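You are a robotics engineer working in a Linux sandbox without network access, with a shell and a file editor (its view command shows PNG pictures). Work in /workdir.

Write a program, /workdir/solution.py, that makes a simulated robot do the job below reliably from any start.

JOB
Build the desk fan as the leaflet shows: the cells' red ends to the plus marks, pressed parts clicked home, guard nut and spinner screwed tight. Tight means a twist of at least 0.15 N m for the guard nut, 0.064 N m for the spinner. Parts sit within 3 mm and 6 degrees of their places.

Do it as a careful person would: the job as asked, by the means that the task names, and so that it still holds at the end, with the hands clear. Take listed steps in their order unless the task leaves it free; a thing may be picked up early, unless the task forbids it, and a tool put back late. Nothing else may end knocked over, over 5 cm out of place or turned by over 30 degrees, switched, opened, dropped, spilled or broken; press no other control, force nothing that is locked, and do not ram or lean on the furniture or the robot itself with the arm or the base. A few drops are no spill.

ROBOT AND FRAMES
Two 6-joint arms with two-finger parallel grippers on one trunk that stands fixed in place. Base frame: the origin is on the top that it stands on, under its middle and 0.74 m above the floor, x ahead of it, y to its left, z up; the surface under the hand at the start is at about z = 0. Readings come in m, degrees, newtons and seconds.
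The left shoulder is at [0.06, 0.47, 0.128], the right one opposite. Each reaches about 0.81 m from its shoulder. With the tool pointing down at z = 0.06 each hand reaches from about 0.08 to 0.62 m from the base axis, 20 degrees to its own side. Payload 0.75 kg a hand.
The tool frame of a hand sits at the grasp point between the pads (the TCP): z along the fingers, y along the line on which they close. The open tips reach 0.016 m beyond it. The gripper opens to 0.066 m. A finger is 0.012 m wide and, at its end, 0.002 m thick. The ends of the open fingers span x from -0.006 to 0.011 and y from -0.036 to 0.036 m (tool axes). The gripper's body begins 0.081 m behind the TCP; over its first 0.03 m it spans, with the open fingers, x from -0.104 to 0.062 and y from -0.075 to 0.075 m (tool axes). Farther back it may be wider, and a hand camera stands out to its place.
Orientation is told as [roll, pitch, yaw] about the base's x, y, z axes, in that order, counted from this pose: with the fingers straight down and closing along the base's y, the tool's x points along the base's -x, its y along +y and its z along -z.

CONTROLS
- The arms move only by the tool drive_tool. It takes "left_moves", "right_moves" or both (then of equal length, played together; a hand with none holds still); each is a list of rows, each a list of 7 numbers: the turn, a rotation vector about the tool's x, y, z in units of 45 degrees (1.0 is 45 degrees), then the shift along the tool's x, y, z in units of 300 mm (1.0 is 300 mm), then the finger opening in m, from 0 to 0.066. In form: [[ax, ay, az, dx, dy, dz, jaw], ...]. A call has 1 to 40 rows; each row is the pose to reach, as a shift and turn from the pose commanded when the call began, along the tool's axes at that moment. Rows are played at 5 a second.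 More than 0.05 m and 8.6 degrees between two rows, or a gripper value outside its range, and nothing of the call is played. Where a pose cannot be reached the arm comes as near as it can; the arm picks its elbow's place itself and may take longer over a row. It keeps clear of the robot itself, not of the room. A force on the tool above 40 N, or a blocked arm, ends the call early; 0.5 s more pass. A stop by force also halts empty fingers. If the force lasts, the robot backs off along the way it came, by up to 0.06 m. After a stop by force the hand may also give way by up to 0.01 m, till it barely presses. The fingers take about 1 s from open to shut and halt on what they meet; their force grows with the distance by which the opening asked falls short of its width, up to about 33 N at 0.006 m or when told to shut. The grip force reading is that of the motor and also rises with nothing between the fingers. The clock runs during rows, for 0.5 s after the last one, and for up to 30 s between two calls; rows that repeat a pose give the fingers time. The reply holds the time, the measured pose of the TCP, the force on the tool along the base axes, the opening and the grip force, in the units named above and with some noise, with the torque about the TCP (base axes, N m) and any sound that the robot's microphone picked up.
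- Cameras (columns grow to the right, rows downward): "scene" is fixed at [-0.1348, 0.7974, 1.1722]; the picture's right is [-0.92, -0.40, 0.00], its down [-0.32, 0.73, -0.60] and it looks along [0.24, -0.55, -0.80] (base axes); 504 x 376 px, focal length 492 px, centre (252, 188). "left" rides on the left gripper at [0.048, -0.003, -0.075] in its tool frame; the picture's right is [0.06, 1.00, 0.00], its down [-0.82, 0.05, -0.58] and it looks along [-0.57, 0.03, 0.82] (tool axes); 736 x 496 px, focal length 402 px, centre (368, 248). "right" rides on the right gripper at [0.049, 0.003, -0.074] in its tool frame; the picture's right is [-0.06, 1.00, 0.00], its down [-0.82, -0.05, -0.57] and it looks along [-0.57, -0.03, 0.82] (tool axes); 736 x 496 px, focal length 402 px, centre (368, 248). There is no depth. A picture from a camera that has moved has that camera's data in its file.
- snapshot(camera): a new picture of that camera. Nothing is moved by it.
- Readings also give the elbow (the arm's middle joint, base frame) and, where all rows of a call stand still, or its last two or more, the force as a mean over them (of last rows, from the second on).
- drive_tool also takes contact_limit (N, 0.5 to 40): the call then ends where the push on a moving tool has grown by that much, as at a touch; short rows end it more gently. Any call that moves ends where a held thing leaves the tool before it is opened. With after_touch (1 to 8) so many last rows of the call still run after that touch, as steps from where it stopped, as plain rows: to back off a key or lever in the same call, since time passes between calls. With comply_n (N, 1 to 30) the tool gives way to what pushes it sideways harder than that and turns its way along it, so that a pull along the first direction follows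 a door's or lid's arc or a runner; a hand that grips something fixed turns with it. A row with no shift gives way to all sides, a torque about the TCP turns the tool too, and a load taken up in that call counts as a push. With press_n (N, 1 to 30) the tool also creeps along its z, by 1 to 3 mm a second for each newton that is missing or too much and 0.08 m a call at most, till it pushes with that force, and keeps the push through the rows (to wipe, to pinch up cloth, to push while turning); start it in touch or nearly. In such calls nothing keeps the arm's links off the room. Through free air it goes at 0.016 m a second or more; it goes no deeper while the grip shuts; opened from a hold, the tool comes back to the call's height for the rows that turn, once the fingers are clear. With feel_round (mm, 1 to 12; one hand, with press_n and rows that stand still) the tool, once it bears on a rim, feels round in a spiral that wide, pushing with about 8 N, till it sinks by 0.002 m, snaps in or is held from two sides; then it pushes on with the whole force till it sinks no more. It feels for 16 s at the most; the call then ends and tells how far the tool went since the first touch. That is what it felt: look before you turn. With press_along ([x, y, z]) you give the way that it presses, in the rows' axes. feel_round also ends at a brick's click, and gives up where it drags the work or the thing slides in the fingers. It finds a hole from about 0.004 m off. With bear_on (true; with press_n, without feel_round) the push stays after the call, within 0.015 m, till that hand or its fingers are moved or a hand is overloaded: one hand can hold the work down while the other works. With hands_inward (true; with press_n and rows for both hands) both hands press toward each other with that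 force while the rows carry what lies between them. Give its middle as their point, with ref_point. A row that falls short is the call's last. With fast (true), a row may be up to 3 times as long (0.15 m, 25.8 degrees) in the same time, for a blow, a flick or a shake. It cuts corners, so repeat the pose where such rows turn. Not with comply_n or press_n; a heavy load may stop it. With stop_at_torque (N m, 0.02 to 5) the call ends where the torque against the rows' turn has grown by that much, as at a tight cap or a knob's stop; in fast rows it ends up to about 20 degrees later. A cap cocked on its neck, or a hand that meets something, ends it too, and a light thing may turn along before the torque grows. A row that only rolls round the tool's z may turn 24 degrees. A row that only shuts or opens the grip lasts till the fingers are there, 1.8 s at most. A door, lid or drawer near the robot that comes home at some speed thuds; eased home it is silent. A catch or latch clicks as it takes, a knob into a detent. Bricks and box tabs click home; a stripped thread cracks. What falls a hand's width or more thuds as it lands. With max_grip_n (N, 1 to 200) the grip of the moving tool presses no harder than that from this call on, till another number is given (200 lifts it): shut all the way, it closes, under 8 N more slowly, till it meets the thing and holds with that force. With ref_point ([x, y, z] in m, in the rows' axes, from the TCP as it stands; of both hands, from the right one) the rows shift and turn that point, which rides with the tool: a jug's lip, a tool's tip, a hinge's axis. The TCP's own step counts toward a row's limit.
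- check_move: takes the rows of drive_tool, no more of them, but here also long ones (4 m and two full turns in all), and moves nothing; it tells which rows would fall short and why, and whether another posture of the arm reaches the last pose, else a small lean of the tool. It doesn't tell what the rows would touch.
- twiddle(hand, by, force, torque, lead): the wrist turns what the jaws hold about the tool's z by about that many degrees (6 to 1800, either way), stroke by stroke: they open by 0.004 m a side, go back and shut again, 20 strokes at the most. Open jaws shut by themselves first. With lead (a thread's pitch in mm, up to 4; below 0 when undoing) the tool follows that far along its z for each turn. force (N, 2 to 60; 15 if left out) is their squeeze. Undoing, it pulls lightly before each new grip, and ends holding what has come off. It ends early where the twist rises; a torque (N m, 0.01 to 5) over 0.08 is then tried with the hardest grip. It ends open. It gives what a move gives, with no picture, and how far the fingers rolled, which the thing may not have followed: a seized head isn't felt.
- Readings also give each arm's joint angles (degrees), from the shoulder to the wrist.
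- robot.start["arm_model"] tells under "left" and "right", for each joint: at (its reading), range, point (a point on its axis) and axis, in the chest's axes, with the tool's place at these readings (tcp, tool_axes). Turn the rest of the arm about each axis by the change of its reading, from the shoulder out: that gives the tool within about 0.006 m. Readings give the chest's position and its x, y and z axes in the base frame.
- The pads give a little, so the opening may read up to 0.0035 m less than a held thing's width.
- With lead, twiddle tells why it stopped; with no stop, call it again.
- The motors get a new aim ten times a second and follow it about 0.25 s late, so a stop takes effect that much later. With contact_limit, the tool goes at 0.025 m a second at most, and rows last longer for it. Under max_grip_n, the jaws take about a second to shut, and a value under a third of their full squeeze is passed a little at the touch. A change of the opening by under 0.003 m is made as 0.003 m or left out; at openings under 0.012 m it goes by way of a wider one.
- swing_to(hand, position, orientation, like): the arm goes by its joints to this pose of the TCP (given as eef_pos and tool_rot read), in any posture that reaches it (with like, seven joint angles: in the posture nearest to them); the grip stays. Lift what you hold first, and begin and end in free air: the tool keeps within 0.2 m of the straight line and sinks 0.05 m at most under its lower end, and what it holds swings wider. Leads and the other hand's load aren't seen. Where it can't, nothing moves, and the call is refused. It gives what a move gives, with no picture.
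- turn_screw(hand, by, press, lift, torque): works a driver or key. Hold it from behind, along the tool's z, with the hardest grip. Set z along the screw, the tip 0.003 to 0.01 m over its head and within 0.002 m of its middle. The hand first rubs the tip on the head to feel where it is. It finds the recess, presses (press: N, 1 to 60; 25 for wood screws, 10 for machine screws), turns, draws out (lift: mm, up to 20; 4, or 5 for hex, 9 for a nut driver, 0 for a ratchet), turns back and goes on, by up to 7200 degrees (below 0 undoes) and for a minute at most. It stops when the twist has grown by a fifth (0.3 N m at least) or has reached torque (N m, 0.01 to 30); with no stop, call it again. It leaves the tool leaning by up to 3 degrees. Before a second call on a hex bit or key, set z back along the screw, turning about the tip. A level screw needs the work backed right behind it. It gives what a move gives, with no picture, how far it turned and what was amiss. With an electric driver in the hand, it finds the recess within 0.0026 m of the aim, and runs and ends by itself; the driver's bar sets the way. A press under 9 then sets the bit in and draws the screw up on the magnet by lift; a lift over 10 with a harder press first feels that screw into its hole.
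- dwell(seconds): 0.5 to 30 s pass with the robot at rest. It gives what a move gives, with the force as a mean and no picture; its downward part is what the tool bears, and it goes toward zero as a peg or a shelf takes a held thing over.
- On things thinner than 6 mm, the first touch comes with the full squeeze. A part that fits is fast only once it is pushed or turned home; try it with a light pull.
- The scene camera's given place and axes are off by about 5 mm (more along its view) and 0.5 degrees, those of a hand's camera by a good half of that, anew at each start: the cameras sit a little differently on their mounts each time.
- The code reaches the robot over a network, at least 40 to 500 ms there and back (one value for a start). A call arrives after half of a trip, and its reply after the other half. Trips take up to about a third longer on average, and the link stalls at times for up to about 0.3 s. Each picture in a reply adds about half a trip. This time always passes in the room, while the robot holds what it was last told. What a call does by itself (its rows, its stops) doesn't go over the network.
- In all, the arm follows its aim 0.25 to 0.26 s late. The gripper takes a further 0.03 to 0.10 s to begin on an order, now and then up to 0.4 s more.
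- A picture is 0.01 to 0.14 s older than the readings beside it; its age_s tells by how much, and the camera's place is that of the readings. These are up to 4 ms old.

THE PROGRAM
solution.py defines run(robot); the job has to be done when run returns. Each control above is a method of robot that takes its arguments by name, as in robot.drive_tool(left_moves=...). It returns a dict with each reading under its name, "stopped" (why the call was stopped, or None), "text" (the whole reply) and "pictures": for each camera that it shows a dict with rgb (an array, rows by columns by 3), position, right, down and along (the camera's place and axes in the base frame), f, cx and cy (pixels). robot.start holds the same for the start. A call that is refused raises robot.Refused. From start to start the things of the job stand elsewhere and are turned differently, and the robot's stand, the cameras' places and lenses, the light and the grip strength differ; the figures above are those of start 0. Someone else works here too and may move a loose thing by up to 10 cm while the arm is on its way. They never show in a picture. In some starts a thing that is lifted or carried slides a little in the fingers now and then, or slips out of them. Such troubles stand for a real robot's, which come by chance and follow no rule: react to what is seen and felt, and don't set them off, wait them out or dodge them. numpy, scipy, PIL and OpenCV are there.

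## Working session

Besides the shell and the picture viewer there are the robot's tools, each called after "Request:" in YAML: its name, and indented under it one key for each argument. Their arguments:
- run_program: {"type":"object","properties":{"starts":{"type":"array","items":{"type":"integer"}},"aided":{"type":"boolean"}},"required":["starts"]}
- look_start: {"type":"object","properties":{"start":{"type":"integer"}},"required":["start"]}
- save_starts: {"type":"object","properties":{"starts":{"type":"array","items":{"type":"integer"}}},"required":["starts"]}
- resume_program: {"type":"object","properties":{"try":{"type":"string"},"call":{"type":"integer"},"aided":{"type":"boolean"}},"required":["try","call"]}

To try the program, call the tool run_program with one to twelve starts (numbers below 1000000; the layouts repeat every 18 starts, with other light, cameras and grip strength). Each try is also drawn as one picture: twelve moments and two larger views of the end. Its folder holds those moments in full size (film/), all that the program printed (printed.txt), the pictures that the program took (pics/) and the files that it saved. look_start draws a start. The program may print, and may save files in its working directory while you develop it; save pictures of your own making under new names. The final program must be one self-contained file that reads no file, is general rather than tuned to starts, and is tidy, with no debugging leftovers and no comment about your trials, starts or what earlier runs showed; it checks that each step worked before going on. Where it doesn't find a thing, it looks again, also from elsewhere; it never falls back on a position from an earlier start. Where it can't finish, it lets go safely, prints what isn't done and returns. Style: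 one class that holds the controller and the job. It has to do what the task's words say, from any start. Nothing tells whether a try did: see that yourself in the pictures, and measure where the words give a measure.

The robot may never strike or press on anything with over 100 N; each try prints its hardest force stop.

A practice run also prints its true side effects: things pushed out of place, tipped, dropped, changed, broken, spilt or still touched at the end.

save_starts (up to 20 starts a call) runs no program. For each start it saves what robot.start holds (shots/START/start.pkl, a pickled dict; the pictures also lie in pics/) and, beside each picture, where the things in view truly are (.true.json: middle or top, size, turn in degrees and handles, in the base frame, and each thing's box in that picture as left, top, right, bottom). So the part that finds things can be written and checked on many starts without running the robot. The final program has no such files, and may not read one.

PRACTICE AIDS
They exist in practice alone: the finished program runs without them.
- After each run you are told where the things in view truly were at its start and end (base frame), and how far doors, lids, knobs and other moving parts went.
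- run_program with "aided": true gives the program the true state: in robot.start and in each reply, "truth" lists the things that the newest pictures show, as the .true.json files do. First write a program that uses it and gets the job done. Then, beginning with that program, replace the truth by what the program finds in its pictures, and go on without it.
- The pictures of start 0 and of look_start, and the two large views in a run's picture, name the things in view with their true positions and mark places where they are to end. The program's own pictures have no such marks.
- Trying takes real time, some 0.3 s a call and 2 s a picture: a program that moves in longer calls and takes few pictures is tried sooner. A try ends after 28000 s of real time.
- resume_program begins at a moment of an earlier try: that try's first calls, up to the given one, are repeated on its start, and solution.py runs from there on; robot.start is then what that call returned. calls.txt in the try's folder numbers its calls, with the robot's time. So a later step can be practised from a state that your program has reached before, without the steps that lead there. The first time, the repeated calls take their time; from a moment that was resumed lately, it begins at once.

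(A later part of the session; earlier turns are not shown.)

```bash
cd /workdir; cat src/40_vision.py src/45_search.py
```

```text
# ---------------------------------------------------------------- pictures
# A view is a picture with its lens and the pose of its camera (x right, y down, z along).
# A body is a shape with a pose; `free` says whether a fit may move it.

def body(piece, t, free=True, seen=True, grow=-0.15):
    return SimpleNamespace(shape=piece, pose=t, free=free, seen=seen, grow=grow)


def make_view(picture, balance=(1, 1, 1)):
    """The view in a picture, its colours multiplied by the white balance. Blown highlights stay white."""
    axes = np.column_stack([picture["right"], picture["down"], picture["along"]])
    camera = pose(Rotation.from_matrix(axes).as_matrix(), 1000 * np.asarray(picture["position"]))
    raw = cv2.GaussianBlur(np.asarray(picture["rgb"], np.float32), (0, 0), 0.6)
    image = raw * np.float32(balance)
    image = np.minimum(image + ramp(raw, 235, 252) * (image.max(2, keepdims=True) - image), 255)
    return SimpleNamespace(image=image, focal=picture["f"], pose=camera, read=camera.copy(), free=True, mask=None,
                           centre=np.array([picture["cx"], picture["cy"]]) - 0.5, responses={}, classes=None)


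def colour_scores(rgb):
    """How well each colour class, along a new last axis, suits the pixels: 0 to 1."""
    r, g, b = (np.log(rgb[..., k] + 12.0) for k in range(3))
    top = rgb.max(-1)
    green = np.minimum(g - r, 1.6 * (g - b) + 0.04)
    spread = np.maximum(np.maximum(r, g), b) - np.minimum(np.minimum(r, g), b)
    plain = ramp(spread, 0.42, 0.25) * ramp(green, 0.22, 0.10)
    return np.stack([np.ones_like(top),
                     plain * ramp(top, 35, 60),
                     np.maximum(plain * ramp(top, 170, 120), ramp(top, 70, 45) * ramp(green, 0.5, 0.25)),
                     ramp(b - g, 0.15, 0.3) * ramp(b - r, 0.25, 0.45),
                     ramp(r - g, 0.4, 0.65) * ramp(g - b, 0.4, 0.25),
                     ramp(b - r, 0.2, 0.4) * ramp(np.abs(b - g - 0.03), 0.22, 0.12),
                     np.maximum(ramp(r - g, 0.12, 0.3), ramp(rgb[..., 0], 235, 250)) * ramp(g - b, 0.2, 0.4),
                     ramp(green, 0.10, 0.22)], -1)


def project(view, points):
    local = carry(inverse(view.pose), points)
    return view.focal * local[..., :2] / np.maximum(local[..., 2:], 1.0) + view.centre


def cast(view, pixels, z=0.0):
    """Where the rays through the pixels meet the level z."""
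    pixels = np.asarray(pixels, float)
    rays = np.concatenate([(pixels - view.centre) / view.focal, np.ones_like(pixels[..., :1])], -1)
    rays = rays @ view.pose[:3, :3].T
    return view.pose[:3, 3] + rays * ((z - view.pose[2, 3]) / np.minimum(rays[..., 2:], -0.05))


def visible_edges(view, item, others, most=500, border=3):
    """The body's edge samples that the view should show, with where they lie in the picture."""
    to_camera = inverse(view.pose) @ item.pose
    eye = inverse(to_camera)[:3, 3]
    rows = np.vstack([item.shape.edges, limb_samples(item.shape.limbs, eye)])
    sight = unit(eye - rows[:, :3])
    facing = np.c_[(rows[:, 6:9] * sight).sum(1), (rows[:, 9:12] * sight).sum(1)]
    contour = (facing[:, 0] > 0) != (facing[:, 1] > 0)
    local = carry(to_camera, rows[:, :3])
    pixels = view.focal * local[:, :2] / np.maximum(local[:, 2:], 1.0) + view.centre
    size = np.array(view.image.shape[1::-1])
    keep = contour | ((facing.min(1) > 0.08) & (rows[:, 12] > 0))
    keep &= (local[:, 2] > 15) & (pixels > border).all(1) & (pixels < size - 1 - border).all(1)
    keep &= np.abs((rows[:, 3:6] * sight).sum(1)) < 0.96
    index = np.flatnonzero(keep)
    if view.mask is not None and border >= 0:
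        index = index[view.mask[pixels[index, 1].astype(int), pixels[index, 0].astype(int)] == 0]
    if len(index) > 2 * most:
        index = index[np.linspace(0, len(index) - 1, 2 * most).astype(int)]
    index = index[~hidden(item.shape, rows[index, :3] + 0.3 * sight[index], eye)]
    for other in others:
        if other is not item and len(index):
            to_other = inverse(other.pose) @ item.pose
            points = carry(to_other, rows[index, :3] + 0.3 * sight[index])
            index = index[~hidden(other.shape, points, carry(to_other, eye), other.grow)]
    if len(index) > most:
        index = index[np.linspace(0, len(index) - 1, most).astype(int)]
    rows, local = rows[index], local[index]
    across = np.cross(local, rows[:, 3:6] @ to_camera[:3, :3].T)
    outward = ((rows[:, 6:9] + rows[:, 9:12]) @ to_camera[:3, :3].T * across).sum(1)
    normals = unit(across[:, :2]) * np.where(outward < 0, -1, 1)[:, None]
    return SimpleNamespace(points=rows[:, :3], pixels=pixels[index], normals=normals, contour=contour[index],
                           colours=rows[:, 13].astype(int), index=index)


def edge_candidates(view, samples, reach, best=4):
    """For each sample the steps in colour near it: their offsets along its normal and their worth."""
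    step = 0.5 if reach <= 6 else 1.0
    side = int(round(2 / step))
    offsets = np.arange(-reach - 3, reach + 3.01, step)
    tangents = samples.normals[:, ::-1] * (1, -1)
    grid = (samples.pixels[:, None] + offsets[:, None] * samples.normals[:, None]).astype(np.float32)
    strip = sum(cv2.remap(view.image, grid + (k * tangents[:, None]).astype(np.float32), None, cv2.INTER_LINEAR,
                          borderMode=cv2.BORDER_REPLICATE) for k in (-2, -1, 0, 1, 2)) / 5
    gap = int(round(1 / step))
    before, after = np.roll(strip, gap, 1), np.roll(strip, -gap, 1)
    slope = np.linalg.norm(after - before, axis=2)
    strength = slope / np.sqrt((before + after).mean(2) / 200 + 0.25)
    left, right = np.roll(slope, 1, 1), np.roll(slope, -1, 1)
    peak = (slope > left) & (slope >= right) & (np.abs(offsets) <= reach)
    fine = offsets + step * 0.5 * (left - right) / np.minimum(left + right - 2 * slope, -1e-6)
    suits = np.take_along_axis(colour_scores(strip), samples.colours[:, None, None], 2)[..., 0]
    inside, outside = np.roll(suits, side, 1), np.roll(suits, -side, 1)
    plain = (samples.colours == ANY)[:, None]
    fitting = np.where(samples.contour[:, None] & ~plain, inside * (1 - 0.5 * outside), 0.6 * inside * outside)
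    worth = peak * fitting * ramp(strength, 4, 10) * (0.3 + 0.7 * ramp(strength, 8, 45))
    order = np.argsort(-worth, axis=1)[:, :best]
    return np.take_along_axis(np.where(peak, fine, 0), order, 1), np.take_along_axis(worth, order, 1)


def measure(view, item, others, reach, most=500):
    samples = visible_edges(view, item, others, most)
    if len(samples.points) < 4:
        return None
    offsets, samples.worth = edge_candidates(view, samples, reach)
    samples.targets = (samples.pixels * samples.normals).sum(1)[:, None] + offsets
    samples.view, samples.body = view, item
    return samples


def misfit(samples, blur):
    """Each sample's distance in pixels to the edge it most likely belongs to, and its weight."""
    pixels = project(samples.view, carry(samples.body.pose, samples.points))
    gaps = samples.targets - (pixels * samples.normals).sum(1)[:, None]
    likely = samples.worth * np.exp(-0.5 * (gaps / blur) ** 2)
    sharp = likely ** 2
    return (sharp * gaps).sum(1) / (sharp.sum(1) + 1e-12), likely.max(1) / (likely.max(1) + 0.25)


def sensitivities(samples):
    """How the samples move in the picture with small twists of their body and of the camera."""
    view = samples.view
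    to_camera = inverse(view.pose) @ samples.body.pose
    local = carry(to_camera, samples.points)
    depth = local[:, 2:]
    pull = view.focal / depth * np.c_[samples.normals, -(samples.normals * local[:, :2]).sum(1) / depth[:, 0]]
    own = pull @ to_camera[:3, :3]
    return (np.c_[own, np.radians(np.cross(samples.points, own))],
            -np.c_[pull, np.radians(np.cross(local, pull))])


def tie(first, second, expected, sigmas, about=None):
    """A belief that `second`, seen from `first` (None: the base), has the expected pose.

    The six sigmas hold in the frame `about`, which is given in the axes of `second`."""
    return SimpleNamespace(first=first, second=second, expected=expected, sigmas=np.asarray(sigmas, float),
                           about=np.eye(4) if about is None else about)


def fit(pairs, ties, others=(), reaches=(12, 6, 3), most=500):
    """Moves the free views and bodies until the edges of each (view, body) pair match the picture.

    Each pair's quality, the share of its samples that lie on an edge, comes back in a list."""
    nodes = [n for pair in pairs for n in pair] + [n for t in ties for n in (t.first, t.second) if n is not None]
    free = list({id(n): n for n in nodes if n.free}.values())
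    slot = {id(n): slice(6 * k, 6 * k + 6) for k, n in enumerate(free)}
    others = list({id(b): b for b in [b for _, b in pairs] + list(others)}.values())
    found = []
    for reach in reaches:
        found = [measure(view, item, others, reach, most) for view, item in pairs]
        for blur in np.maximum(reach * np.array([0.7, 0.55, 0.4, 0.3, 0.24, 0.2]), 0.6):
            matrix, vector = 1e-4 * np.eye(6 * len(free)), np.zeros(6 * len(free))
            terms = []
            for samples in filter(None, found):
                gaps, weights = misfit(samples, blur)
                scale = np.sqrt(weights) / (1.0 + 1.5 * blur)
                terms.append((gaps, scale, zip((samples.body, samples.view), sensitivities(samples))))
            for t in ties:
                between = (t.second.pose if t.first is None else inverse(t.first.pose) @ t.second.pose) @ t.about
                slopes = ((t.second, adjoint(inverse(t.about))), (t.first, -adjoint(inverse(between))))
                terms.append((-twist_of(inverse(t.expected @ t.about) @ between), 1 / t.sigmas, slopes))
            for gaps, scale, slopes in terms:
                rows = np.zeros((len(gaps), len(vector)))
                for node, slope in slopes:
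                    if id(node) in slot:
                        rows[:, slot[id(node)]] += slope * scale[:, None]
                matrix += rows.T @ rows
                vector += rows.T @ (gaps * scale)
            change = np.linalg.solve(matrix, vector)
            for node in free:
                node.pose = node.pose @ from_twist(change[slot[id(node)]])
    for node in free:
        node.doubt = np.linalg.inv(matrix)[slot[id(node)], slot[id(node)]]
    return [quality(samples) for samples in found]


def quality(samples):
    if samples is None:
        return SimpleNamespace(share=0.0, outline=0.0, count=0, samples=None)
    weights = misfit(samples, 1.0)[1] > 0.3
    return SimpleNamespace(share=weights.mean(), count=len(weights), samples=samples,
                           outline=(weights & samples.contour).sum() / max(samples.contour.sum(), 1))


def edge_responses(view, colour, scale):
    """A coarse map, for each of 16 directions, of where that colour ends toward that direction."""
    if (colour, scale) not in view.responses:
        small = cv2.resize(view.image, None, fx=1 / scale, fy=1 / scale, interpolation=cv2.INTER_AREA)
        level = colour_scores(small)[..., colour].astype(np.float32)
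        if colour == PALE:
            level = level * (0.4 + 0.6 * small.mean(2) / 200)
        slopes = [cv2.Sobel(level, cv2.CV_32F, *order) / 4 for order in ((1, 0), (0, 1))]
        size, heading = np.hypot(*slopes), np.arctan2(-slopes[1], -slopes[0])
        size = ramp(size, 0.04, 0.35)
        if view.mask is not None:
            size = size * (cv2.resize(view.mask, small.shape[1::-1], interpolation=cv2.INTER_AREA) == 0)
        maps = [size * np.maximum(np.cos(heading - k * np.pi / 8), 0) ** 6 for k in range(16)]
        view.responses[colour, scale] = np.stack([
            cv2.GaussianBlur(cv2.dilate(m.astype(np.float32), np.ones((3, 3))), (0, 0), 0.8) for m in maps])
    return view.responses[colour, scale]


def best_shift(view, item, others, reach, scale=2, most=120):
    """The shift in pixels that lays the body's contours best on the picture, and how well."""
    samples = visible_edges(view, item, others, 4 * most)
    index = np.flatnonzero(samples.contour & (samples.colours != ANY))
    if len(index) < 12:
        return np.zeros(2), 0.0
    index = index[np.linspace(0, len(index) - 1, min(most, len(index))).astype(int)]
    span = int(np.ceil(reach / scale))
    total = np.zeros((2 * span + 1, 2 * span + 1), np.float32)
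    for k in index:
        heading = int(np.round(np.arctan2(*samples.normals[k, ::-1]) * 8 / np.pi)) % 16
        level = edge_responses(view, samples.colours[k], scale)[heading]
        x, y = ((samples.pixels[k] + 0.5) / scale).astype(int)
        x0, y0 = max(x - span, 0), max(y - span, 0)
        patch = level[y0:y + span + 1, x0:x + span + 1]
        total[y0 - y + span:, x0 - x + span:][:patch.shape[0], :patch.shape[1]] += patch
    row, column = np.unravel_index(total.argmax(), total.shape)
    return (np.array([column, row]) - span) * float(scale), float(total.max()) / len(index)


# ---------------------------------------------------------------- searching

WORK_AREA = np.array([(-50, -522), (690, 522)])
ON_MAT = (40, 40, 0.3, 0.1, 0.1, 30)


def classes_of(view):
    """Each pixel's colour class. What is neither mat nor coloured counts as pale."""
    if view.classes is None:
        scores = colour_scores(view.image)
        scores[..., [ANY, DARK]], scores[..., PALE] = 0, 0.45
        view.classes = scores.argmax(2).astype(np.uint8)
        mat = (view.classes == MAT) & (view.mask == 0)
        view.level = np.median(view.image[..., 1][mat]) if mat.any() else 100.0
    return view.classes


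def pixels_in_view(view, points):
    """The rows and columns of the points, and which of them the view shows."""
    columns, rows = np.round(project(view, points)).astype(int).T
    height, width = view.mask.shape
    shown = (rows >= 0) & (rows < height) & (columns >= 0) & (columns < width)
    shown &= (points - view.pose[:3, 3]) @ view.pose[:3, 2] > 15
    at = np.where(shown, rows, 0), np.where(shown, columns, 0)
    return at, shown & (view.mask[at] == 0)


def cover(view, things, margin=3):
    """The pixels that the things may hide."""
    mask = np.zeros(view.mask.shape, np.uint8)
    for thing in things:
        for bound in thing.kind.blocks:
            rim = rim_points([bound])
            points = carry(thing.pose, np.vstack([rim, rim + UP * bound[5]]))
            points = points[(points - view.pose[:3, 3]) @ view.pose[:3, 2] > 15]
            if len(points) > 2:
                corners = np.round(np.clip(project(view, points), -5000, 5000)).astype(np.int32)
                cv2.fillConvexPoly(mask, cv2.convexHull(corners), 1)
    return cv2.dilate(mask, np.ones((2 * margin + 1, 2 * margin + 1)))


def seeds(view, colour, known):
    """The middles of the patches of a colour that nothing known explains: (pixel, radius), the widest first."""
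    classes = classes_of(view)
    patches = classes == colour
    if colour == PALE:
        _, holes, stats, _ = cv2.connectedComponentsWithStats(np.uint8(~patches & (view.mask == 0)), connectivity=4)
        patches = patches | (stats[holes, cv2.CC_STAT_AREA] < 900 * (view.focal / view.pose[2, 3]) ** 2)
    patches = np.uint8(patches & (view.mask == 0) & (cover(view, known) == 0))
    depth = cv2.distanceTransform(np.pad(patches, 1), cv2.DIST_L2, 5)[1:-1, 1:-1]
    rows, columns = np.nonzero((depth > 3) & (depth == cv2.dilate(depth, np.ones((7, 7)))))
    found = []
    for k in np.argsort(-depth[rows, columns]):
        pixel = np.array([columns[k], rows[k]])
        if all(norm(pixel - other) > 1.2 * radius + 3 for other, radius in found):
            found.append((pixel, depth[rows[k], columns[k]]))
    return found


def mat_round(view, point, radius):
    """The share of a circle round the point on which the mat shows."""
    at, shown = pixels_in_view(view, point + rim_points(np.array([disc(radius, 0)]), radius / 6))
    return ((classes_of(view)[at] == MAT) & shown).sum() / max(shown.sum(), 8)


def shows_probes(view, sort, t):
    """Whether the telling places of a part at this pose have their colours."""
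    for point, colour in sort.probes:
        at, shown = pixels_in_view(view, carry(t, point + rim_points(np.array([disc(2, 0)]), 2)))
        seen, bright = classes_of(view)[at], view.image[at].max(1) / view.level
        right = {DARK: (seen == PALE) & (bright < 1.25), PALE: (seen == PALE) & (bright > 1.0)}.get(colour, seen == colour)
        if shown.all() and right.mean() < 0.25:
            return False
    return True


def free_standing(view, samples):
    """The share of the contour that has the mat, or something as dark, right beside it."""
    beside = (samples.pixels + 4 * samples.normals)[samples.contour]
    columns, rows = np.clip(np.round(beside).astype(int), 0, np.array(view.mask.shape[::-1]) - 1).T
    return np.mean((classes_of(view)[rows, columns] == MAT) | (view.image[rows, columns].max(1) < view.level))


def slide(view, item, others, reach):
    """Shifts a body over the mat, by so many pixels at most, to where it matches the picture best."""
    middle = carry(item.pose, item.shape.middle)
    pixels, worth = best_shift(view, item, others, reach)
    item.pose = shift(*cast(view, project(view, middle) + pixels, middle[2]) - middle) @ item.pose
    return worth


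def settle(view, sort, item, others):
    """Fits a part that stands on the mat. Its pose comes back as the camera's reading has it."""
    level = item.pose[2, 3]
    ties = [tie(None, item, upright(item.pose, level), ON_MAT), tie(None, view, view.read, view.sigmas)]
    found = fit([(view, item)], ties, others, (10, 6, 3) if view.sigmas[3:].max() < 1 else (16, 12, 8, 5, 3))[0]
    found.kind, found.pose = sort, upright(view.read @ inverse(view.pose) @ item.pose, level)
    found.good = (found.count > 25 and found.share > 0.5 and found.outline > 0.7
                  and shows_probes(view, sort, item.pose))
    found.score = found.good * (found.share + found.outline - 1.1)
    found.sighting = sighting(found.samples) if found.good and found.share > 0.6 and found.count > 60 else None
    view.pose = view.read.copy()
    return found


def try_kind(view, sort, point, scale, others):
    """The best fit of a kind of part near a point, or None. The view has `scale` pixels to a mm there."""
    starts = []
    for yaw in np.arange(0, sort.period or 1, 15):
        item = body(sort.shape, shift(*point[:2]) @ rot_z(yaw))
        starts.append((slide(view, item, others, scale * (8 + sort.radius - 0.8 * sort.core)), item))
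    starts.sort(key=lambda start: -start[0])
    least = max(0.3 if sort.period else 0.65, 0.7 * starts[0][0])
    fits = [settle(view, sort, item, others) for worth, item in starts[:4 if sort.period == 360 else 2] if worth > least]
    fits = [f for f in fits if f.good and shown_share(view, f) > 0.6 and free_standing(view, f.samples) > 0.4]
    return max(fits, key=lambda found: found.score, default=None)


def shown_share(view, thing):
    return pixels_in_view(view, carry(thing.pose, thing.kind.shape.edges[::5, :3]))[1].mean()


def mat_beside(view, t):
    """How much mat shows along the two sides of a cell: none if it lies in its cradle."""
    at, shown = pixels_in_view(view, carry(t, [(x, y, 4) for x in (-15, -5, 5, 15) for y in (-14, 14)]))
    return ((classes_of(view)[at] == MAT) & shown).sum() / max(shown.sum(), 1)


def hunt(view, names, known):
    """The parts of the named kinds that the view shows, beside those that are known."""
    finds = []
    for colour in {PALE if KIT[name].colour == DARK else KIT[name].colour for name in names}:
        for pixel, radius in seeds(view, colour, known):
            others = [body(thing.kind.shape, thing.pose, free=False, grow=1.5) for thing in known + finds]
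            if finds and cover(view, finds)[pixel[1], pixel[0]]:
                continue
            fits = []
            for name in names:
                sort = KIT[name]
                point = cast(view, pixel, min(sort.blocks[0, 5] / 2, 20))
                scale = view.focal / carry(inverse(view.pose), point)[2]
                if ((PALE if sort.colour == DARK else sort.colour) == colour and scale > 0.6
                        and 0.55 * sort.core - 1 < radius / scale < 1.4 * sort.core + 3
                        and (WORK_AREA[0] < point[:2]).all() and (point[:2] < WORK_AREA[1]).all()
                        and mat_round(view, point, 1.1 * sort.radius + 6) > 0.4):
                    fits.append(try_kind(view, sort, point, scale, others))
            if any(fits):
                finds.append(max(filter(None, fits), key=lambda found: found.score))
    return finds


# ---------------------------------------------------------------- the mat
# A grid notes where bare mat has been seen, and where something that is not a part has covered it.

CELL = 3.0
GRID = np.stack(np.meshgrid(np.arange(0, 720, CELL), np.arange(-561, 561, CELL), 0.0, indexing="ij"), -1)[:, :, 0]


def read_mat(view, known):
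    """The cells that the view shows bare, and those that it shows covered by something unknown."""
    at, shown = pixels_in_view(view, GRID.reshape(-1, 3))
    shown &= np.linalg.norm(GRID.reshape(-1, 3) - view.pose[:3, 3], axis=1) < 650
    shown &= cover(view, known, 5)[at] == 0
    mat = classes_of(view)[at] == MAT
    return (shown & mat).reshape(GRID.shape[:2]), (shown & ~mat).reshape(GRID.shape[:2])


def wedge(front, right, left):
    """The planes round the leaflet's stand, whose face leans back from its front edge."""
    return np.array([[-0.81, 0, 0.59, 0.81 * front], [0, 1, 0, -left], [0, -1, 0, right], [0, 0, 1, -270]])


def find_leaflet(covered):
    """The front, right and left bounds of the one large thing at the far side, or None."""
    middle = (GRID[..., 0] > 330) & (GRID[..., 0] < 680) & (np.abs(GRID[..., 1]) < 420)
    whole = cv2.morphologyEx(np.uint8(covered & middle), cv2.MORPH_CLOSE, np.ones((15, 15)))
    cells = GRID[cv2.morphologyEx(whole, cv2.MORPH_OPEN, np.ones((21, 21))) > 0]
    if len(cells) < 1500:
        return None
    cells = cells[cells[:, 0] < cells[:, 0].min() + 60]
    return cells[:, 0].min(), cells[:, 1].min(), cells[:, 1].max()


def find_fixtures(covered):
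    """The low things on the mat that are no parts."""
    count, labels, stats, _ = cv2.connectedComponentsWithStats(cv2.morphologyEx(np.uint8(covered), cv2.MORPH_OPEN, np.ones((5, 5))))
    fixtures = []
    for label in range(1, count):
        middle, size, angle = cv2.minAreaRect(GRID[labels == label][:, :2].astype(np.float32))
        if max(size) < 130:
            bounds = np.array([block(*(np.array(size) + CELL) / 2, 12)])
            sort = SimpleNamespace(blocks=bounds, rim=rim_points(bounds))
            fixtures.append(SimpleNamespace(kind=sort, pose=shift(*middle) @ rot_z(angle)))
    return fixtures
```

```bash
cd /workdir; cat src/50_arm.py
```

```text
# ---------------------------------------------------------------- arms
# Joints: waist, shoulder, elbow, forearm roll, wrist pitch, wrist roll.

SHOULDERS = {"left": np.array([60.0, 470.0, 128.0]), "right": np.array([60.0, -470.0, 128.0])}
UPPER_ARM, FOREARM, WRIST, KINK = 305.85, 300.0, 199.8, 11.22
JOINT_RANGE = np.array([[-170, -98, 26, -70, 18, -165], [170, 66, 170, 70, 122, 165]])
STIFFNESS = np.array([43, 265, 227, 10.4, 37, 10.4])  # N m per radian
PLAY = np.array([0.14, 1.05, 0.39, 0.13, 0.25, 0.2])
SAG = np.array([0, -1.0, -0.3, 0, 0, 0])
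STILL = np.array([0.015, 0.02, 0.03, 0.04, 0.04, 0.15])
WIDEST = 66.0
FINGER_GREY = np.array([0.97, 1.0, 0.92])

# Balls (x, y, z, radius) that fill a shut finger and the rest of the hand, in the tool's frame.
FINGER_BALLS = np.array([(-1, 1, 16, 1.2), (7, 1, 16, 1.2), (-2.5, 3, 9, 2.5), (7.5, 3, 9, 2.5), (-4, 5.5, -1, 4.5),
                         (8, 5.5, -1, 4.5), (-7, 9, -14, 6.5), (9, 9, -14, 6.5), (-10, 13, -31, 9.5),
                         (10, 13, -31, 9.5), (-12, 15, -55, 15), (17, 15, -55, 15)])
HAND_BALLS = np.array([(0, -55, -103, 24), (0, -20, -103, 24), (0, 20, -103, 24), (0, 55, -103, 24), (42, 0, -92, 24),
                       (42, 0, -125, 26), (-45, 0, -115, 30), (-80, 0, -118, 30), (0, 0, -145, 45), (0, 0, -200, 45)])


def joint_frames(hand, q):
    """For each joint a frame on its axis, and last the tool's frame."""
    frames = [shift(*SHOULDERS[hand]) @ rot_z(q[0])]
    for link in (rot_y(q[1] + KINK), shift(z=UPPER_ARM) @ rot_y(q[2] - KINK), shift(z=FOREARM) @ rot_z(q[3]),
                 rot_y(q[4]), rot_z(q[5]), shift(z=WRIST)):
        frames.append(frames[-1] @ link)
    return frames


def forward(hand, q):
    return joint_frames(hand, q)[-1]


def joint_twists(hand, q, frame):
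    """How a frame that rides on the tool moves, in its own axes, per degree of each joint."""
    return np.column_stack([adjoint(inverse(frame) @ at)[:, 3 + axis]
                            for at, axis in zip(joint_frames(hand, q), (2, 1, 1, 2, 1, 2))])


def solve(hand, tool):
    """The joints that give the tool this pose; a pose beyond reach gets a straight arm."""
    wrist = carry(tool, (0, 0, -WRIST)) - SHOULDERS[hand]
    bend = np.arccos(np.clip((wrist @ wrist - UPPER_ARM ** 2 - FOREARM ** 2) / (2 * UPPER_ARM * FOREARM), -1, 1))
    lift = (np.arctan2(np.hypot(*wrist[:2]), wrist[2])
            - np.arctan2(FOREARM * np.sin(bend), UPPER_ARM + FOREARM * np.cos(bend)))
    rest = inverse(rot_z(bearing(wrist)) @ rot_y(np.degrees(lift + bend))) @ tool
    return np.r_[bearing(wrist), np.degrees(lift) - KINK, np.degrees(bend) + KINK, bearing(rest[:2, 2]),
                 tilt_of(rest), bearing((-rest[2, 0], rest[2, 1]))]


def slack(hand, tool):
    """By how many degrees the nearest joint stays within its range; below zero the pose is out of reach."""
    q = solve(hand, tool)
    from_base = np.hypot(*(tool[:2, 3] - SHOULDERS[hand][:2]))
    return min((q - JOINT_RANGE[0]).min(), (JOINT_RANGE[1] - q).min(), (from_base - 125) / 3)


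def straight(hand, start, end, count):
    """Joints along the tool's straight way from one pose to another."""
    turn = turn_of(inverse(start) @ end)
    return [solve(hand, pose((start @ spin(k * turn))[:3, :3], start[:3, 3] + k * (end[:3, 3] - start[:3, 3])))
            for k in np.linspace(0, 1, count + 1)]


def paced(hand, path, speed):
    """The path's points for one row after the other: about `speed` mm apart, and easing in and out."""
    path = np.array(path)
    steps = np.abs(np.diff(path, axis=0))
    tools = [forward(hand, q) for q in path]
    moves = np.array([twist_of(inverse(a) @ b) for a, b in zip(tools, tools[1:])])
    cost = np.maximum(np.linalg.norm(moves[:, :3], axis=1) / speed,
                      np.maximum(np.linalg.norm(moves[:, 3:], axis=1), steps.max(1)) / 7.5)
    marks = np.r_[0, np.cumsum(cost + 1e-6)]
    count = int(np.ceil(marks[-1])) + (2 if marks[-1] > 2 else 0)
    rates = np.minimum(np.minimum(np.arange(1, count + 1), np.arange(count, 0, -1)) / 3, 1)
    return [np.array([np.interp(m, marks, joint) for joint in path.T]) for m in np.cumsum(rates) / rates.sum() * marks[-1]]


def hand_balls(gap):
    finger = FINGER_BALLS + (0, gap / 2, 0, 0)
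    return np.vstack([finger, finger * (1, -1, 1, 1), HAND_BALLS])


def finger_corners(gap, side, z):
    """The corners of a finger's cross-section at a place along the tool."""
    middle, share = TIPS[0, 3], (TIPS[2, 3] - z) / 46
    return rectangle(middle - 5 - 16.1 * share, middle + 5 + 9.5 * share,
                     side * (gap / 2 + 4.5 * share), side * (gap / 2 + 1.8 + 19.8 * share), z)


def fingers_shape(gap):
    fingers = [solid(finger_corners(gap, s, TIPS[2, 3]) + finger_corners(gap, s, -29), DARK) for s in (1, -1)]
    both = trimmed(shape(*fingers), lambda x, y, z: z > -19)
    both.edges[:, 12] = 0
    return both


def finger_mask(view, tool, gap):
    """The pixels that the fingers hide."""
    mask = np.zeros(view.image.shape[:2], np.uint8)
    for s in (1, -1):
        root = [c for z in (-43, -70) for c in rectangle(-26, 32, s * (gap / 2 + 5), s * (gap / 2 + 27), z)]
        for corners in (finger_corners(gap, s, TIPS[2, 3]) + finger_corners(gap, s, -43), finger_corners(gap, s, -32) + root):
            pixels = np.clip(project(view, carry(tool, corners)), -5000, 5000)
            cv2.fillConvexPoly(mask, cv2.convexHull(np.round(pixels).astype(np.int32)), 1)
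    return cv2.dilate(mask, np.ones((9, 9)))


def white_balance(view, tool, gap):
    """The gains that take the camera's colour cast away, going by the grey of the fingers."""
    colour = np.median(view.image[cv2.erode(finger_mask(view, tool, gap), np.ones((41, 41))) > 0], axis=0)
    return FINGER_GREY * colour[1] / colour


# ---------------------------------------------------------------- calibration
# The joints read a little off and the cameras sit a little off. Both are constant, so they follow
# from sightings of things that stand still on the mat, and of the fingers.

OFFSET_SIGMAS = np.r_[1.5, 1.0, 1.0, 3.5, 3.5, 3.5, 4, 4, 4, 0.35, 0.35, 0.35]
SIGHT_SIGMAS = np.array([0.35, 0.35, 0.35, 0.08, 0.08, 0.08])


def sighting(samples, noise=SIGHT_SIGMAS):
    """What the view tells of the body's pose as seen from the camera.

    Its `spot` is to stand for the body's place on the mat; it stays None for the fingers."""
    view, item = samples.view, samples.body
    gaps, weights = misfit(samples, 0.8)
    slopes = sensitivities(samples)[0] * np.sqrt(weights / 2.5)[:, None]
    known, pull = slopes.T @ slopes, slopes.T @ (gaps * np.sqrt(weights / 2.5))
    relative = inverse(view.pose) @ item.pose
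    blur = noise + (0, 0, 0.3 * relative[2, 3] / np.ptp(samples.pixels, axis=0).max(), 0, 0, 0)
    spread = adjoint(inverse(relative)) * blur
    soften = np.linalg.inv(np.eye(6) + known @ spread @ spread.T)
    return SimpleNamespace(arm=view.arm, joints=view.joints, relative=relative, known=soften @ known, pull=soften @ pull,
                           spot=None)


def camera_of(arm, joints):
    return forward(arm.name, joints + arm.offsets[:6]) @ arm.mount @ from_twist(arm.offsets[6:])


def calibrate(arms, sightings):
    """Sets the arms' offsets and the spots' poses so that they explain the sightings."""
    spots = list({id(s.spot): s.spot for s in sightings if s.spot is not None}.values())
    start = {id(node): 12 * k for k, node in enumerate(arms)}
    start.update({id(spot): 12 * len(arms) + 6 * k for k, spot in enumerate(spots)})
    size = 12 * len(arms) + 6 * len(spots)
    for tolerance in (3000, 300, 60, 20, 20):
        matrix, vector = np.zeros((size, size)), np.zeros(size)

        def add(index, slopes, known, pull):
            matrix[np.ix_(index, index)] += slopes.T @ known @ slopes
            vector[index] += slopes.T @ pull

        for arm in arms:
            add(start[id(arm)] + np.arange(12), np.eye(12), np.diag(OFFSET_SIGMAS ** -2), -arm.offsets / OFFSET_SIGMAS ** 2)
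        for spot in spots:
            firm = np.array([100, 100, 0.3, 0.1, 0.1, 30]) ** -2.0
            upright = twist_of(inverse(spot.pose) @ shift(*spot.pose[:2, 3]) @ rot_z(yaw_of(spot.pose)))
            add(start[id(spot)] + np.arange(6), np.eye(6), np.diag(firm), firm * upright)
        for s in sightings:
            joints, camera = s.joints + s.arm.offsets[:6], camera_of(s.arm, s.joints)
            index = start[id(s.arm)] + np.arange(12)
            slopes = -np.c_[joint_twists(s.arm.name, joints, camera @ s.relative), adjoint(inverse(s.relative))]
            if s.spot is None:
                where, slopes[:, :6] = forward(s.arm.name, joints), 0
            else:
                where, index, slopes = s.spot.pose, np.r_[index, start[id(s.spot)] + np.arange(6)], np.c_[slopes, np.eye(6)]
            miss = twist_of(inverse(camera @ s.relative) @ where)
            s.misfit = miss @ s.known @ miss
            trust = 1 / (1 + s.misfit / tolerance)
            add(index, slopes, trust * s.known, trust * (s.pull - s.known @ miss))
        doubt = np.linalg.inv(matrix)
        change = doubt @ vector
        for arm in arms:
            own = slice(start[id(arm)], start[id(arm)] + 12)
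            arm.offsets, arm.doubt = arm.offsets + change[own], doubt[own, own]
        for spot in spots:
            spot.pose = spot.pose @ from_twist(change[start[id(spot)]:][:6])
```

```bash
cd /workdir; cat src/60_builder.py
```

```text
# ---------------------------------------------------------------- the robot and the job

STAND = np.array([disc(52, 900)] + [disc(r, top, at[:2]) for at in SHOULDERS.values() for r, top in ((105, 30), (80, 190))])
NEAREST_LEAFLET = (385, -290, 290)
# Poses of the left tool (x, y, z, yaw, lean) that show its half of the mat; the right tool mirrors them.
VANTAGES = np.array([(170, 160, 300, 0, 15), (400, 230, 270, 45, 20), (450, 440, 300, -90, 15),
                     (540, 410, 280, -165, 20), (330, 330, 310, -135, 20), (370, 100, 310, -165, 20)])
DETOURS = np.array([(0, 0, 0, 0, 0), (-30, 30, -30, 20, -5), (-30, -10, -50, -15, 0)])
# Ways to look at a point: the tool's yaw, its lean and the pitch of the arm's plane.
OUTLOOKS = ((0, 0, 10), (90, 10, 20), (150, 0, 30), (-90, 10, 20))
LEANS = ((0,), (10, -10), (20, -20), (30, -30), (40, -40))
IDEAL_AXIS = np.array([240, 5])
STROKE = (-150, 120)


class Setback(Exception):
    """A step went wrong; another try may put it right."""


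def alike(thing, t, mm, degrees):
    """Whether the thing stands at that pose, as far as its looks tell."""
    return (norm(thing.pose[:2, 3] - t[:2, 3]) < mm
            and abs(wrap(yaw_of(thing.pose) - yaw_of(t), thing.kind.period or 1)) < degrees)


def apart(thing, other):
    """The least distance between the outlines of two things, seen from above."""
    return min(distances(a.kind.blocks, upright(a.pose), carry(upright(b.pose, -99), b.kind.rim)).min()
               for a, b in ((thing, other), (other, thing)))


def imagined(name, t):
    return SimpleNamespace(kind=KIT[name], pose=t)


class FanBuilder:
    def __init__(self, robot):
        self.robot, self.reply = robot, robot.start
        self.arms = [self.new_arm(name) for name in SHOULDERS]
        self.parts, self.fan, self.fixtures, self.walls = [], [], [], [wedge(*NEAREST_LEAFLET)]
        self.sightings, self.site, self.last_seen, self.clicks, self.sweeps = [], None, None, 0, 0
        self.steps = [("finding the parts", "survey"), ("placing the foot", "place_foot")]
        self.steps += [(f"fitting the {'second ' * index}{name}", "install", name, index)
                       for name, sort in KIT.items() for index in range(len(sort.seats))]

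    # ------------------------------------------------------------ readings and plain moves

    def new_arm(self, name):
        read, view = self.read_tool(name), make_view(self.reply["pictures"][name])
        return SimpleNamespace(name=name, side=np.sign(SHOULDERS[name][1]), aim=read, adrift=True, parked=False,
                               mount=inverse(read) @ view.pose, balance=white_balance(view, read, WIDEST),
                               offsets=np.zeros(12), doubt=np.diag(OFFSET_SIGMAS ** 2), sag=SAG.copy(),
                               jaw=WIDEST, part=None, grip=None, width=0.0)

    def call(self, control, **arguments):
        """Uses a control, and keeps count of the joints that are heard to click home or to come apart."""
        reply = getattr(self.robot, control)(**arguments)
        heard = str(reply.get("heard"))
        self.clicks += heard.count("snap") - heard.count("pop")
        if control != "snapshot":
            self.reply = reply
        return reply

    def read_tool(self, name):
        rot = Rotation.from_euler("xyz", self.reply[name + "_tool_rot"], degrees=True).as_matrix()
        return pose(rot, 1000 * np.array(self.reply[name + "_eef_pos"])) @ DOWN

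    def read_joints(self, arm):
        return solve(arm.name, self.read_tool(arm.name))

    def joints(self, arm):
        return self.read_joints(arm) + arm.offsets[:6]

    def tool(self, arm):
        """Where the tool truly is."""
        return forward(arm.name, self.joints(arm))

    def gap(self, arm):
        return 1000 * self.reply[arm.name + "_grip_width"]

    def play(self, arm, aims, **options):
        """Commands one tool pose a row. False tells that the arm was stopped or fell short."""
        steps, last, longer = [], arm.aim, 3 if options.get("fast") else 1
        for aim in aims:
            move = twist_of(inverse(last) @ aim)
            count = int(np.ceil(max(norm(move[:3]) / 49, norm(move[3:]) / 8.4, 0.5) / longer))
            steps += [last @ from_twist(move * k / count) for k in range(1, count + 1)]
            last = aim
        arm.parked = False
        for first in range(0, len(steps), 40):
            moves = [twist_of(inverse(arm.aim) @ step) for step in steps[first:first + 40]]
            rows = [np.r_[move[3:] / 45, move[:3] / 300, arm.jaw / 1000].tolist() for move in moves]
            reply = self.call("drive_tool", **{arm.name + "_moves": rows}, **options)
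            arm.aim = steps[first + len(rows) - 1]
            cut = reply["stopped"] or any("as far as" in key for key in reply)
            if cut:
                self.take_command(arm)
            self.check_grip(arm, cut)
            if cut:
                return False
        return True

    def take_command(self, arm):
        """Makes the commanded pose known again after a call that changed it by itself."""
        arm.aim, arm.adrift = self.read_tool(arm.name), True
        angles = Rotation.from_matrix((arm.aim @ DOWN)[:3, :3]).as_euler("xyz", degrees=True)
        try:
            self.call("swing_to", hand=arm.name, position=(arm.aim[:3, 3] / 1000).tolist(), orientation=angles.tolist())
        except self.robot.Refused:
            return
        arm.adrift = False

    def check_grip(self, arm, wait=False):
        """Fingers that have closed further than the part allows have lost it."""
        if arm.part and wait:
            self.play(arm, [arm.aim] * 5)
        if arm.part and self.gap(arm) < min(0.8 * arm.width, arm.width - 1.3):
            part, arm.part = arm.part, None
            part.pose = upright(self.tool(arm) @ arm.grip)
            self.lose(part, "slipped out of the fingers")

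    def follow(self, arm, path, rest=2, free=True):
        """Takes the joints along a path, leading each by its sag and its play, and rests them there."""
        start = here = self.joints(arm)
        heading, aims = np.zeros(6), []
        for q in path:
            moving = np.abs(q - here) > STILL
            heading, here = np.where(moving, np.sign(q - here), heading), np.where(moving, q, here)
            aims.append(here - arm.offsets[:6] + arm.sag + heading * PLAY)
        if rest:
            aims += aims[-1:] * (rest - 1) + [aims[-1] - heading * PLAY * (0, 1, 1, 0, 0, 0)]
        done = self.play(arm, [forward(arm.name, aim) for aim in aims])
        if free and not done and norm((self.tool(arm) - forward(arm.name, here))[:3, 3]) > 12:
            raise Setback(f"the {arm.name} arm was held up on its way")
        if free and done and rest and not arm.adrift:
            trust = ramp(np.abs(here - start).max(), -20, 15)
            arm.sag = np.clip(arm.sag + trust * (here - self.joints(arm)), SAG - 2, SAG + 2)
        return done

    def glide(self, arm, goal, speed=12, rest=2, free=True):
        """Takes the tool straight to a pose."""
        start = self.tool(arm)
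        count = 1 + int(norm(goal[:3, 3] - start[:3, 3]) / 15 + norm(turn_of(inverse(start) @ goal)) / 10)
        return self.follow(arm, paced(arm.name, straight(arm.name, start, goal, count), speed), rest, free)

    def rise(self, arm, by):
        tool = self.tool(arm)
        self.glide(arm, self.lifted(arm, tool, tool[2, 3] + by), speed=20)

    def sink(self, arm, goal, within=0.5, deep=1.0):
        """Comes down on a pose in ever shorter steps, and trims what is left with the waist and the wrist."""
        for tries in range(15):
            tips = shift(*(self.tool(arm) @ TIPS)[:3, 3])
            miss, slackness = tips[:3, 3] - (goal @ TIPS)[:3, 3], 1 + max(tries - 5, 0) / 5
            if abs(miss[2]) > deep * slackness:
                self.glide(arm, raised(goal, 6 if miss[2] > 10 else 2.5 if miss[2] > 4 else 0.3 if miss[2] > 0 else 1))
            elif norm(miss[:2]) > within * slackness:
                q = self.joints(arm)
                q[[0, 4]] -= 0.8 * np.linalg.solve(joint_twists(arm.name, q, tips)[:2, [0, 4]], miss[:2])
                self.follow(arm, [q])
            else:
                return
        raise Setback(f"the {arm.name} hand does not get to its place")

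    def roll(self, arm, by, pace=24, **options):
        """Turns the wrist alone."""
        count = max(1, int(np.ceil(abs(by) / pace)))
        aims = [arm.aim @ rot_z(by * k / count) for k in range(1, count + 1)]
        return self.play(arm, aims + aims[-1:] * 3, fast=abs(by) / count > 8, **options)

    def set_jaw(self, arm, width):
        arm.jaw = float(np.clip(width, 0, WIDEST))
        self.play(arm, [arm.aim] * 2)

    def push(self, arm, force, over=None):
        """Bears down with so many N and without a side load, where the tool is or straight over a pose."""
        goal = self.tool(arm)
        if over is not None:
            goal = raised(over, goal[2, 3] - over[2, 3])
        q = solve(arm.name, goal)
        down = joint_twists(arm.name, q, shift(*(goal @ TIPS)[:3, 3]))[2] * -np.degrees(1) / 1000
        give = np.degrees(down * force / STIFFNESS)
        play = arm.sag + PLAY * np.where(np.abs(down) > 0.05, np.sign(down), 0)
        start, end = solve(arm.name, arm.aim), q - arm.offsets[:6] + play + give
        return self.play(arm, [forward(arm.name, start + (end - start) * min(k / 3, 1)) for k in range(1, 6)])

    # ------------------------------------------------------------ keeping clear

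    def standing(self, *without):
        """The parts on the mat or in the fan, but for those named."""
        return [p for p in self.parts if all(p is not other for other in (*without, *(arm.part for arm in self.arms)))]

    def loose(self, *without):
        return self.standing(*without, *self.fan)

    def clearance(self, tool, gap, things, arm=None):
        """The least distance of a hand, with what that arm holds, from the things and from the room."""
        balls = hand_balls(gap)
        if arm and arm.part:
            points = carry(arm.grip, arm.part.kind.rim)
            balls = np.vstack([balls, np.c_[points, np.zeros(len(points))]])
        points = carry(tool, balls[:, :3])
        rooms = [distances(thing.kind.blocks, thing.pose, points) for thing in things]
        rooms += [(planes[:, :3] @ points.T + planes[:, 3:]).max(0) for planes in self.walls]
        rooms += [distances(STAND, np.eye(4), points)] + [points[:, 2]] * bool(arm)
        return (np.min(rooms, axis=0) - balls[:, 3]).min()

    def lifted(self, arm, tool, level):
        """The pose raised to a level, and drawn toward the shoulder as far as it takes to reach there."""
        high = raised(tool, max(level - tool[2, 3], 0))
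        inward = unit(np.r_[SHOULDERS[arm.name][:2] - tool[:2, 3], 0])
        for pull in range(0, 200, 10):
            if solve(arm.name, shift(*pull * inward) @ high)[2] > JOINT_RANGE[0, 2]:
                return shift(*pull * inward) @ high
        return tool

    def travel(self, arm, goal, rest=2, alone=True):
        """Goes up, over and down to a pose by the lowest way that is clear, the other arm being out of the way."""
        if alone:
            self.park(self.arms[arm is self.arms[0]])
        if arm.adrift:
            self.take_command(arm)
        start, things, ways = self.tool(arm), self.standing() + self.fixtures, []
        for level in (0, 70, 100, 130, 160, 190, 220, 250, 280):
            ends = [self.lifted(arm, end, level) for end in (start, goal)]
            over = np.linspace(*[solve(arm.name, end) for end in ends], 16)
            room = min(self.clearance(forward(arm.name, q), WIDEST, things, arm) for q in over)
            ways.append((min(room, 22) - level / 100, ends, over))
            if room >= 22:
                break
        _, ends, over = max(ways, key=lambda way: way[0])
        legs = [straight(arm.name, start, ends[0], 6), over, straight(arm.name, ends[1], goal, 6)]
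        self.follow(arm, [q for leg in legs if np.ptp(leg, axis=0).max() > 0.01 or leg is over
                          for q in paced(arm.name, leg, 35)], rest)

    def park(self, arm):
        if not arm.parked:
            self.travel(arm, shift(280, 437 * arm.side, 200) @ DOWN, rest=0, alone=False)
            arm.parked = True

    # ------------------------------------------------------------ looking

    def look(self, arm):
        view = make_view(self.call("snapshot", camera=arm.name)["pictures"][arm.name], arm.balance)
        view.arm, view.joints, view.gap = arm, self.read_joints(arm), self.gap(arm)
        return self.orient(view)

    def orient(self, view):
        """Gives the view the camera's pose as the present calibration has it."""
        arm = view.arm
        view.tool, view.read = forward(arm.name, view.joints + arm.offsets[:6]), camera_of(arm, view.joints)
        slopes = np.c_[joint_twists(arm.name, view.joints + arm.offsets[:6], view.read), np.eye(6)]
        view.sigmas = np.sqrt(np.diag(slopes @ arm.doubt @ slopes.T) + (1.5 * SIGHT_SIGMAS) ** 2)
        view.pose = view.read.copy()
        view.mask = finger_mask(view, view.tool, view.gap)
        return view

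    def look_from(self, arm, tools):
        """A view from the first of these poses that is within reach and clear, as a list of one or none."""
        for tool in tools:
            if slack(arm.name, tool) > 0 and self.clearance(tool, WIDEST, self.standing()) > 22:
                arm.jaw = WIDEST
                self.travel(arm, tool)
                return [self.look(arm)]
        return []

    def look_round(self, arm, point, distance):
        """Views of a point from one side after the other."""
        plane = rot_z(bearing(point - SHOULDERS[arm.name]))
        for yaw, lean, pitch in OUTLOOKS:
            tools = [plane @ rot_y(-pitch - more) @ rot_z(arm.side * yaw) @ DOWN @ rot_y(lean) for more in (0, 10, 20, 30, -10)]
            ahead = carry(arm.mount, distance * unit((0, -0.2, 1)))
            yield from self.look_from(arm, [shift(*point - carry(tool, ahead)) @ tool for tool in tools])

    def sweep(self, arm, detour):
        """Views of the arm's half of the mat."""
        views = []
        for vantage in VANTAGES:
            views += self.look_from(arm, [shift(x, arm.side * y, z) @ rot_z(arm.side * yaw) @ DOWN @ rot_y(lean)
                                          for x, y, z, yaw, lean in (vantage + detour, vantage)])
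        return views

    def free_arms(self, point):
        """The arms that hold nothing, the one nearer to the point first."""
        return sorted((arm for arm in self.arms if not arm.part), key=lambda arm: norm(point - SHOULDERS[arm.name]))

    def sight(self, view, thing, reach=0):
        """Fits a thing that stands on the mat to the view, within so many pixels of where it is believed to be."""
        item = body(thing.kind.shape, thing.pose)
        others = [body(p.kind.shape, p.pose, free=False, grow=1.5) for p in self.standing(thing)]
        if reach:
            slide(view, item, others, reach)
        return settle(view, thing.kind, item, others)

    def sight_fingers(self, view):
        """Finds the camera's place in the hand from the fingers in the picture."""
        view.mask, view.pose = None, view.read.copy()
        item = body(fingers_shape(view.gap), view.tool, free=False)
        pixels, _ = best_shift(view, item, [], 36)
        view.pose = view.pose @ shift(*-pixels / 4)
        found = fit([(view, item)], [tie(None, view, view.read, OFFSET_SIGMAS[6:])], reaches=(16, 10, 6, 3))[0]
        if found.share > 0.7:
            self.sightings.append(sighting(found.samples, 0.2 * SIGHT_SIGMAS))
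        self.orient(view)

    def note(self, part, finds):
        """Keeps what the fits tell of the part's place, for calibrating."""
        for found in finds:
            if found.sighting and part.pose[2, 3] < 1:
                found.sighting.spot = part.spot
                self.sightings.append(found.sighting)

    def recalibrate(self, views=()):
        calibrate(self.arms, self.sightings)
        for part in self.loose():
            if any(s.spot is part.spot for s in self.sightings):
                part.pose = upright(part.spot.pose)
        for view in views:
            self.orient(view)

    def missing(self, names=KIT):
        return [name for name in names if sum(p.name == name for p in self.parts) < KIT[name].count]

    def take_stock(self, views, names):
        """Adds the parts of the named kinds that the views agree on, and calibrates on them."""
        reach = 8 + 18 * max((view.sigmas[3:].max() for view in views), default=0)
        finds = []
        for find in (f for view in views for f in hunt(view, names, self.standing())):
            if not any(f.kind is find.kind and alike(f, find.pose, 4, 8) for f in finds):
                find.views = [view for view in views if shown_share(view, find) > 0.5]
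                find.checks = [self.sight(view, find, reach) for view in find.views]
                find.support = sum(check.score or -0.15 * (check.count > 60) for check in find.checks)
                finds.append(find)
        for find in sorted(finds, key=lambda f: -f.support):
            sort = find.kind
            if find.support > 0.3 and self.missing([sort.name]) and all(
                    distances(p.kind.blocks, p.pose, [find.pose[:3, 3]])[0] > 0.5 * sort.core for p in self.loose()):
                cradled = sort.name == "cell" and np.mean(
                    [mat_beside(view, check.pose) for view, check in zip(find.views, find.checks) if check.good]) < 0.4
                part = SimpleNamespace(name=sort.name, kind=sort, pose=upright(find.pose, CRADLE * cradled),
                                       spot=SimpleNamespace(pose=find.pose), seat=None, rise=0.0)
                self.parts.append(part)
                self.note(part, find.checks)
        self.recalibrate(views)

    def lose(self, part, why):
        self.parts = [p for p in self.parts if p is not part]
        self.fan = [p for p in self.fan if p is not part]
        self.last_seen = upright(part.pose)[:3, 3]
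        raise Setback(f"the {part.name} {why}")

    def search(self):
        """Looks for the parts that are missing: first round the place where one was lost, then everywhere."""
        arms = self.free_arms(self.last_seen)
        for view in self.look_round(arms[0], self.last_seen, 300):
            self.take_stock([view], self.missing())
            if not self.missing():
                return
        self.sweeps += 1
        for arm in arms:
            self.take_stock(self.sweep(arm, DETOURS[self.sweeps % len(DETOURS)]), self.missing())
            if not self.missing():
                return
        raise Setback("not found: " + ", ".join(self.missing()))

    def locate(self, arm, part, reach=0):
        """Measures from close by where a part is, and tells whether that is still where it was."""
        view = self.look(arm)
        if part.seat is not None:
            return bool(self.sight_fan(view, part))
        found = self.sight(view, part, reach)
        if not found.good:
            found = self.sight(view, part, 80)
        if not found.good:
            self.lose(part, "is not where it was")
        stayed = alike(part, found.pose, 12, 8)
        part.pose = found.pose if part.kind.period else shift(*found.pose[:3, 3]) @ rot_z(yaw_of(part.pose))
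        part.spot = SimpleNamespace(pose=part.pose)
        return stayed

    def sight_held(self, view, guess, sigmas, reaches):
        """Fits the part in the hand, starting from a guess of how it lies there."""
        view.pose, view.free = view.read.copy(), False
        item = body(view.arm.part.kind.shape, view.tool @ guess)
        found = fit([(view, item)], [tie(None, item, item.pose, sigmas, inverse(guess) @ TIPS)], reaches=reaches)[0]
        found.grip, view.free = inverse(view.tool) @ item.pose, True
        return found

    def measure_grip(self, view, again=True):
        """Finds how the part lies in the hand. It may have slid between the pads, or turned about them."""
        arm = view.arm
        found = self.sight_held(view, arm.grip, (1.5, 0.3, 1.5, 1, 2, 1.5), (12, 8, 5, 3))
        if again:
            unmoved = self.sight_held(view, arm.grip, (0.25, 0.25, 0.12, 0.5, 0.3, 0.5), (6, 3))
            found = unmoved if unmoved.share > found.share - 0.08 else found
        if found.share < 0.65:
            slides = [shift(x, 0, z) @ rot_y(turn) for x in (-4, 0, 4) for z in (0, 4, 8) for turn in (-12, 0, 12)]
            others = [self.sight_held(view, TIPS @ s @ inverse(TIPS) @ arm.grip, (3, 0.5, 3, 3, 8, 3), (16, 10, 6, 3))
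                      for s in slides]
            found = max([found] + [f for f in others if f.count > 25 and f.share > max(found.share + 0.1, 0.62)],
                        key=lambda f: f.share)
        if found.share < 0.38:
            raise Setback(f"the {arm.part.name} is not seen in the hand")
        arm.grip = found.grip @ rot_z(0 if arm.part.kind.period else -yaw_of(inverse(arm.grip) @ found.grip))
        return found

    def fitted(self, name):
        return [p for p in self.fan if p.name == name]

    def place_of(self, part):
        """The part's place in the fan, going by the part that carries it."""
        parent = self.fitted(part.kind.parent)[0]
        return upright(parent.pose @ inverse(parent.seat) @ part.seat, part.seat[2, 3])

    def sight_fan(self, view, doubtful=None):
        """Fits the fan as far as it is built, and moves it to where the hand sees it. False if it is not there.

        A doubtful part is left free to be off its place; the fit of that part is returned."""
        arm, view.pose = view.arm, view.read.copy()
        parts = self.fan + [doubtful] * (doubtful is not None and all(p is not doubtful for p in self.fan))
        bodies = [body(p.kind.built, p.pose) for p in parts]
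        ties = [tie(None, view, view.read, view.sigmas), tie(None, bodies[0], upright(parts[0].pose), (3, 3, 0.3, 0.1, 0.1, 3))]
        for part, item in zip(parts[1:], bodies[1:]):
            carrier = [p.name for p in parts].index(part.kind.parent)
            play = (3, 3, 2, 3, 3, 6) if part is doubtful else (0.15,) * 6 if part.kind.clicks else (0.5, 0.5, 0.5, 0.4, 0.4, 0.8)
            ties.append(tie(bodies[carrier], item, inverse(parts[carrier].seat) @ raised(part.seat, part.rise), play))
        held = [body(arm.part.kind.shape, view.tool @ arm.grip, free=False, grow=1.0)] if arm.part else []
        finds = fit([(view, item) for item in bodies], ties, held, (14, 9, 5, 3), most=350)
        sure = [found for found, part in zip(finds, parts) if part is not doubtful]
        if sum(found.count * (found.share - 0.42) for found in sure) < 15:
            return False
        for part, item in zip(parts, bodies):
            part.pose = view.read @ inverse(view.pose) @ item.pose
        return next((found for found, part in zip(finds, parts) if part is doubtful), finds[0])

    def find_fan(self):
        """Looks for the fan from the side, in case it has slid or turned."""
        foot = self.fan[0]
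        middle = carry(foot.pose, (0, 15, 40))
        for arm in self.free_arms(middle):
            for view in self.look_round(arm, middle, 250):
                before, guesses = [p.pose for p in self.fan], []
                for yaw in range(-72, 73, 6):
                    item = body(foot.kind.shape, foot.pose @ on_axis(0) @ rot_z(yaw) @ inverse(on_axis(0)))
                    guesses.append((slide(view, item, [], 170), item.pose))
                for _, guess in sorted(guesses, key=lambda g: -g[0])[:2]:
                    for part in self.fan:
                        part.pose = guess @ raised(part.seat, part.rise)
                    found = self.sight_fan(view)
                    if found and found.share > 0.6 and found.count > 100:
                        return
                for part, t in zip(self.fan, before):
                    part.pose = t
        raise Setback("the fan is not seen")
```

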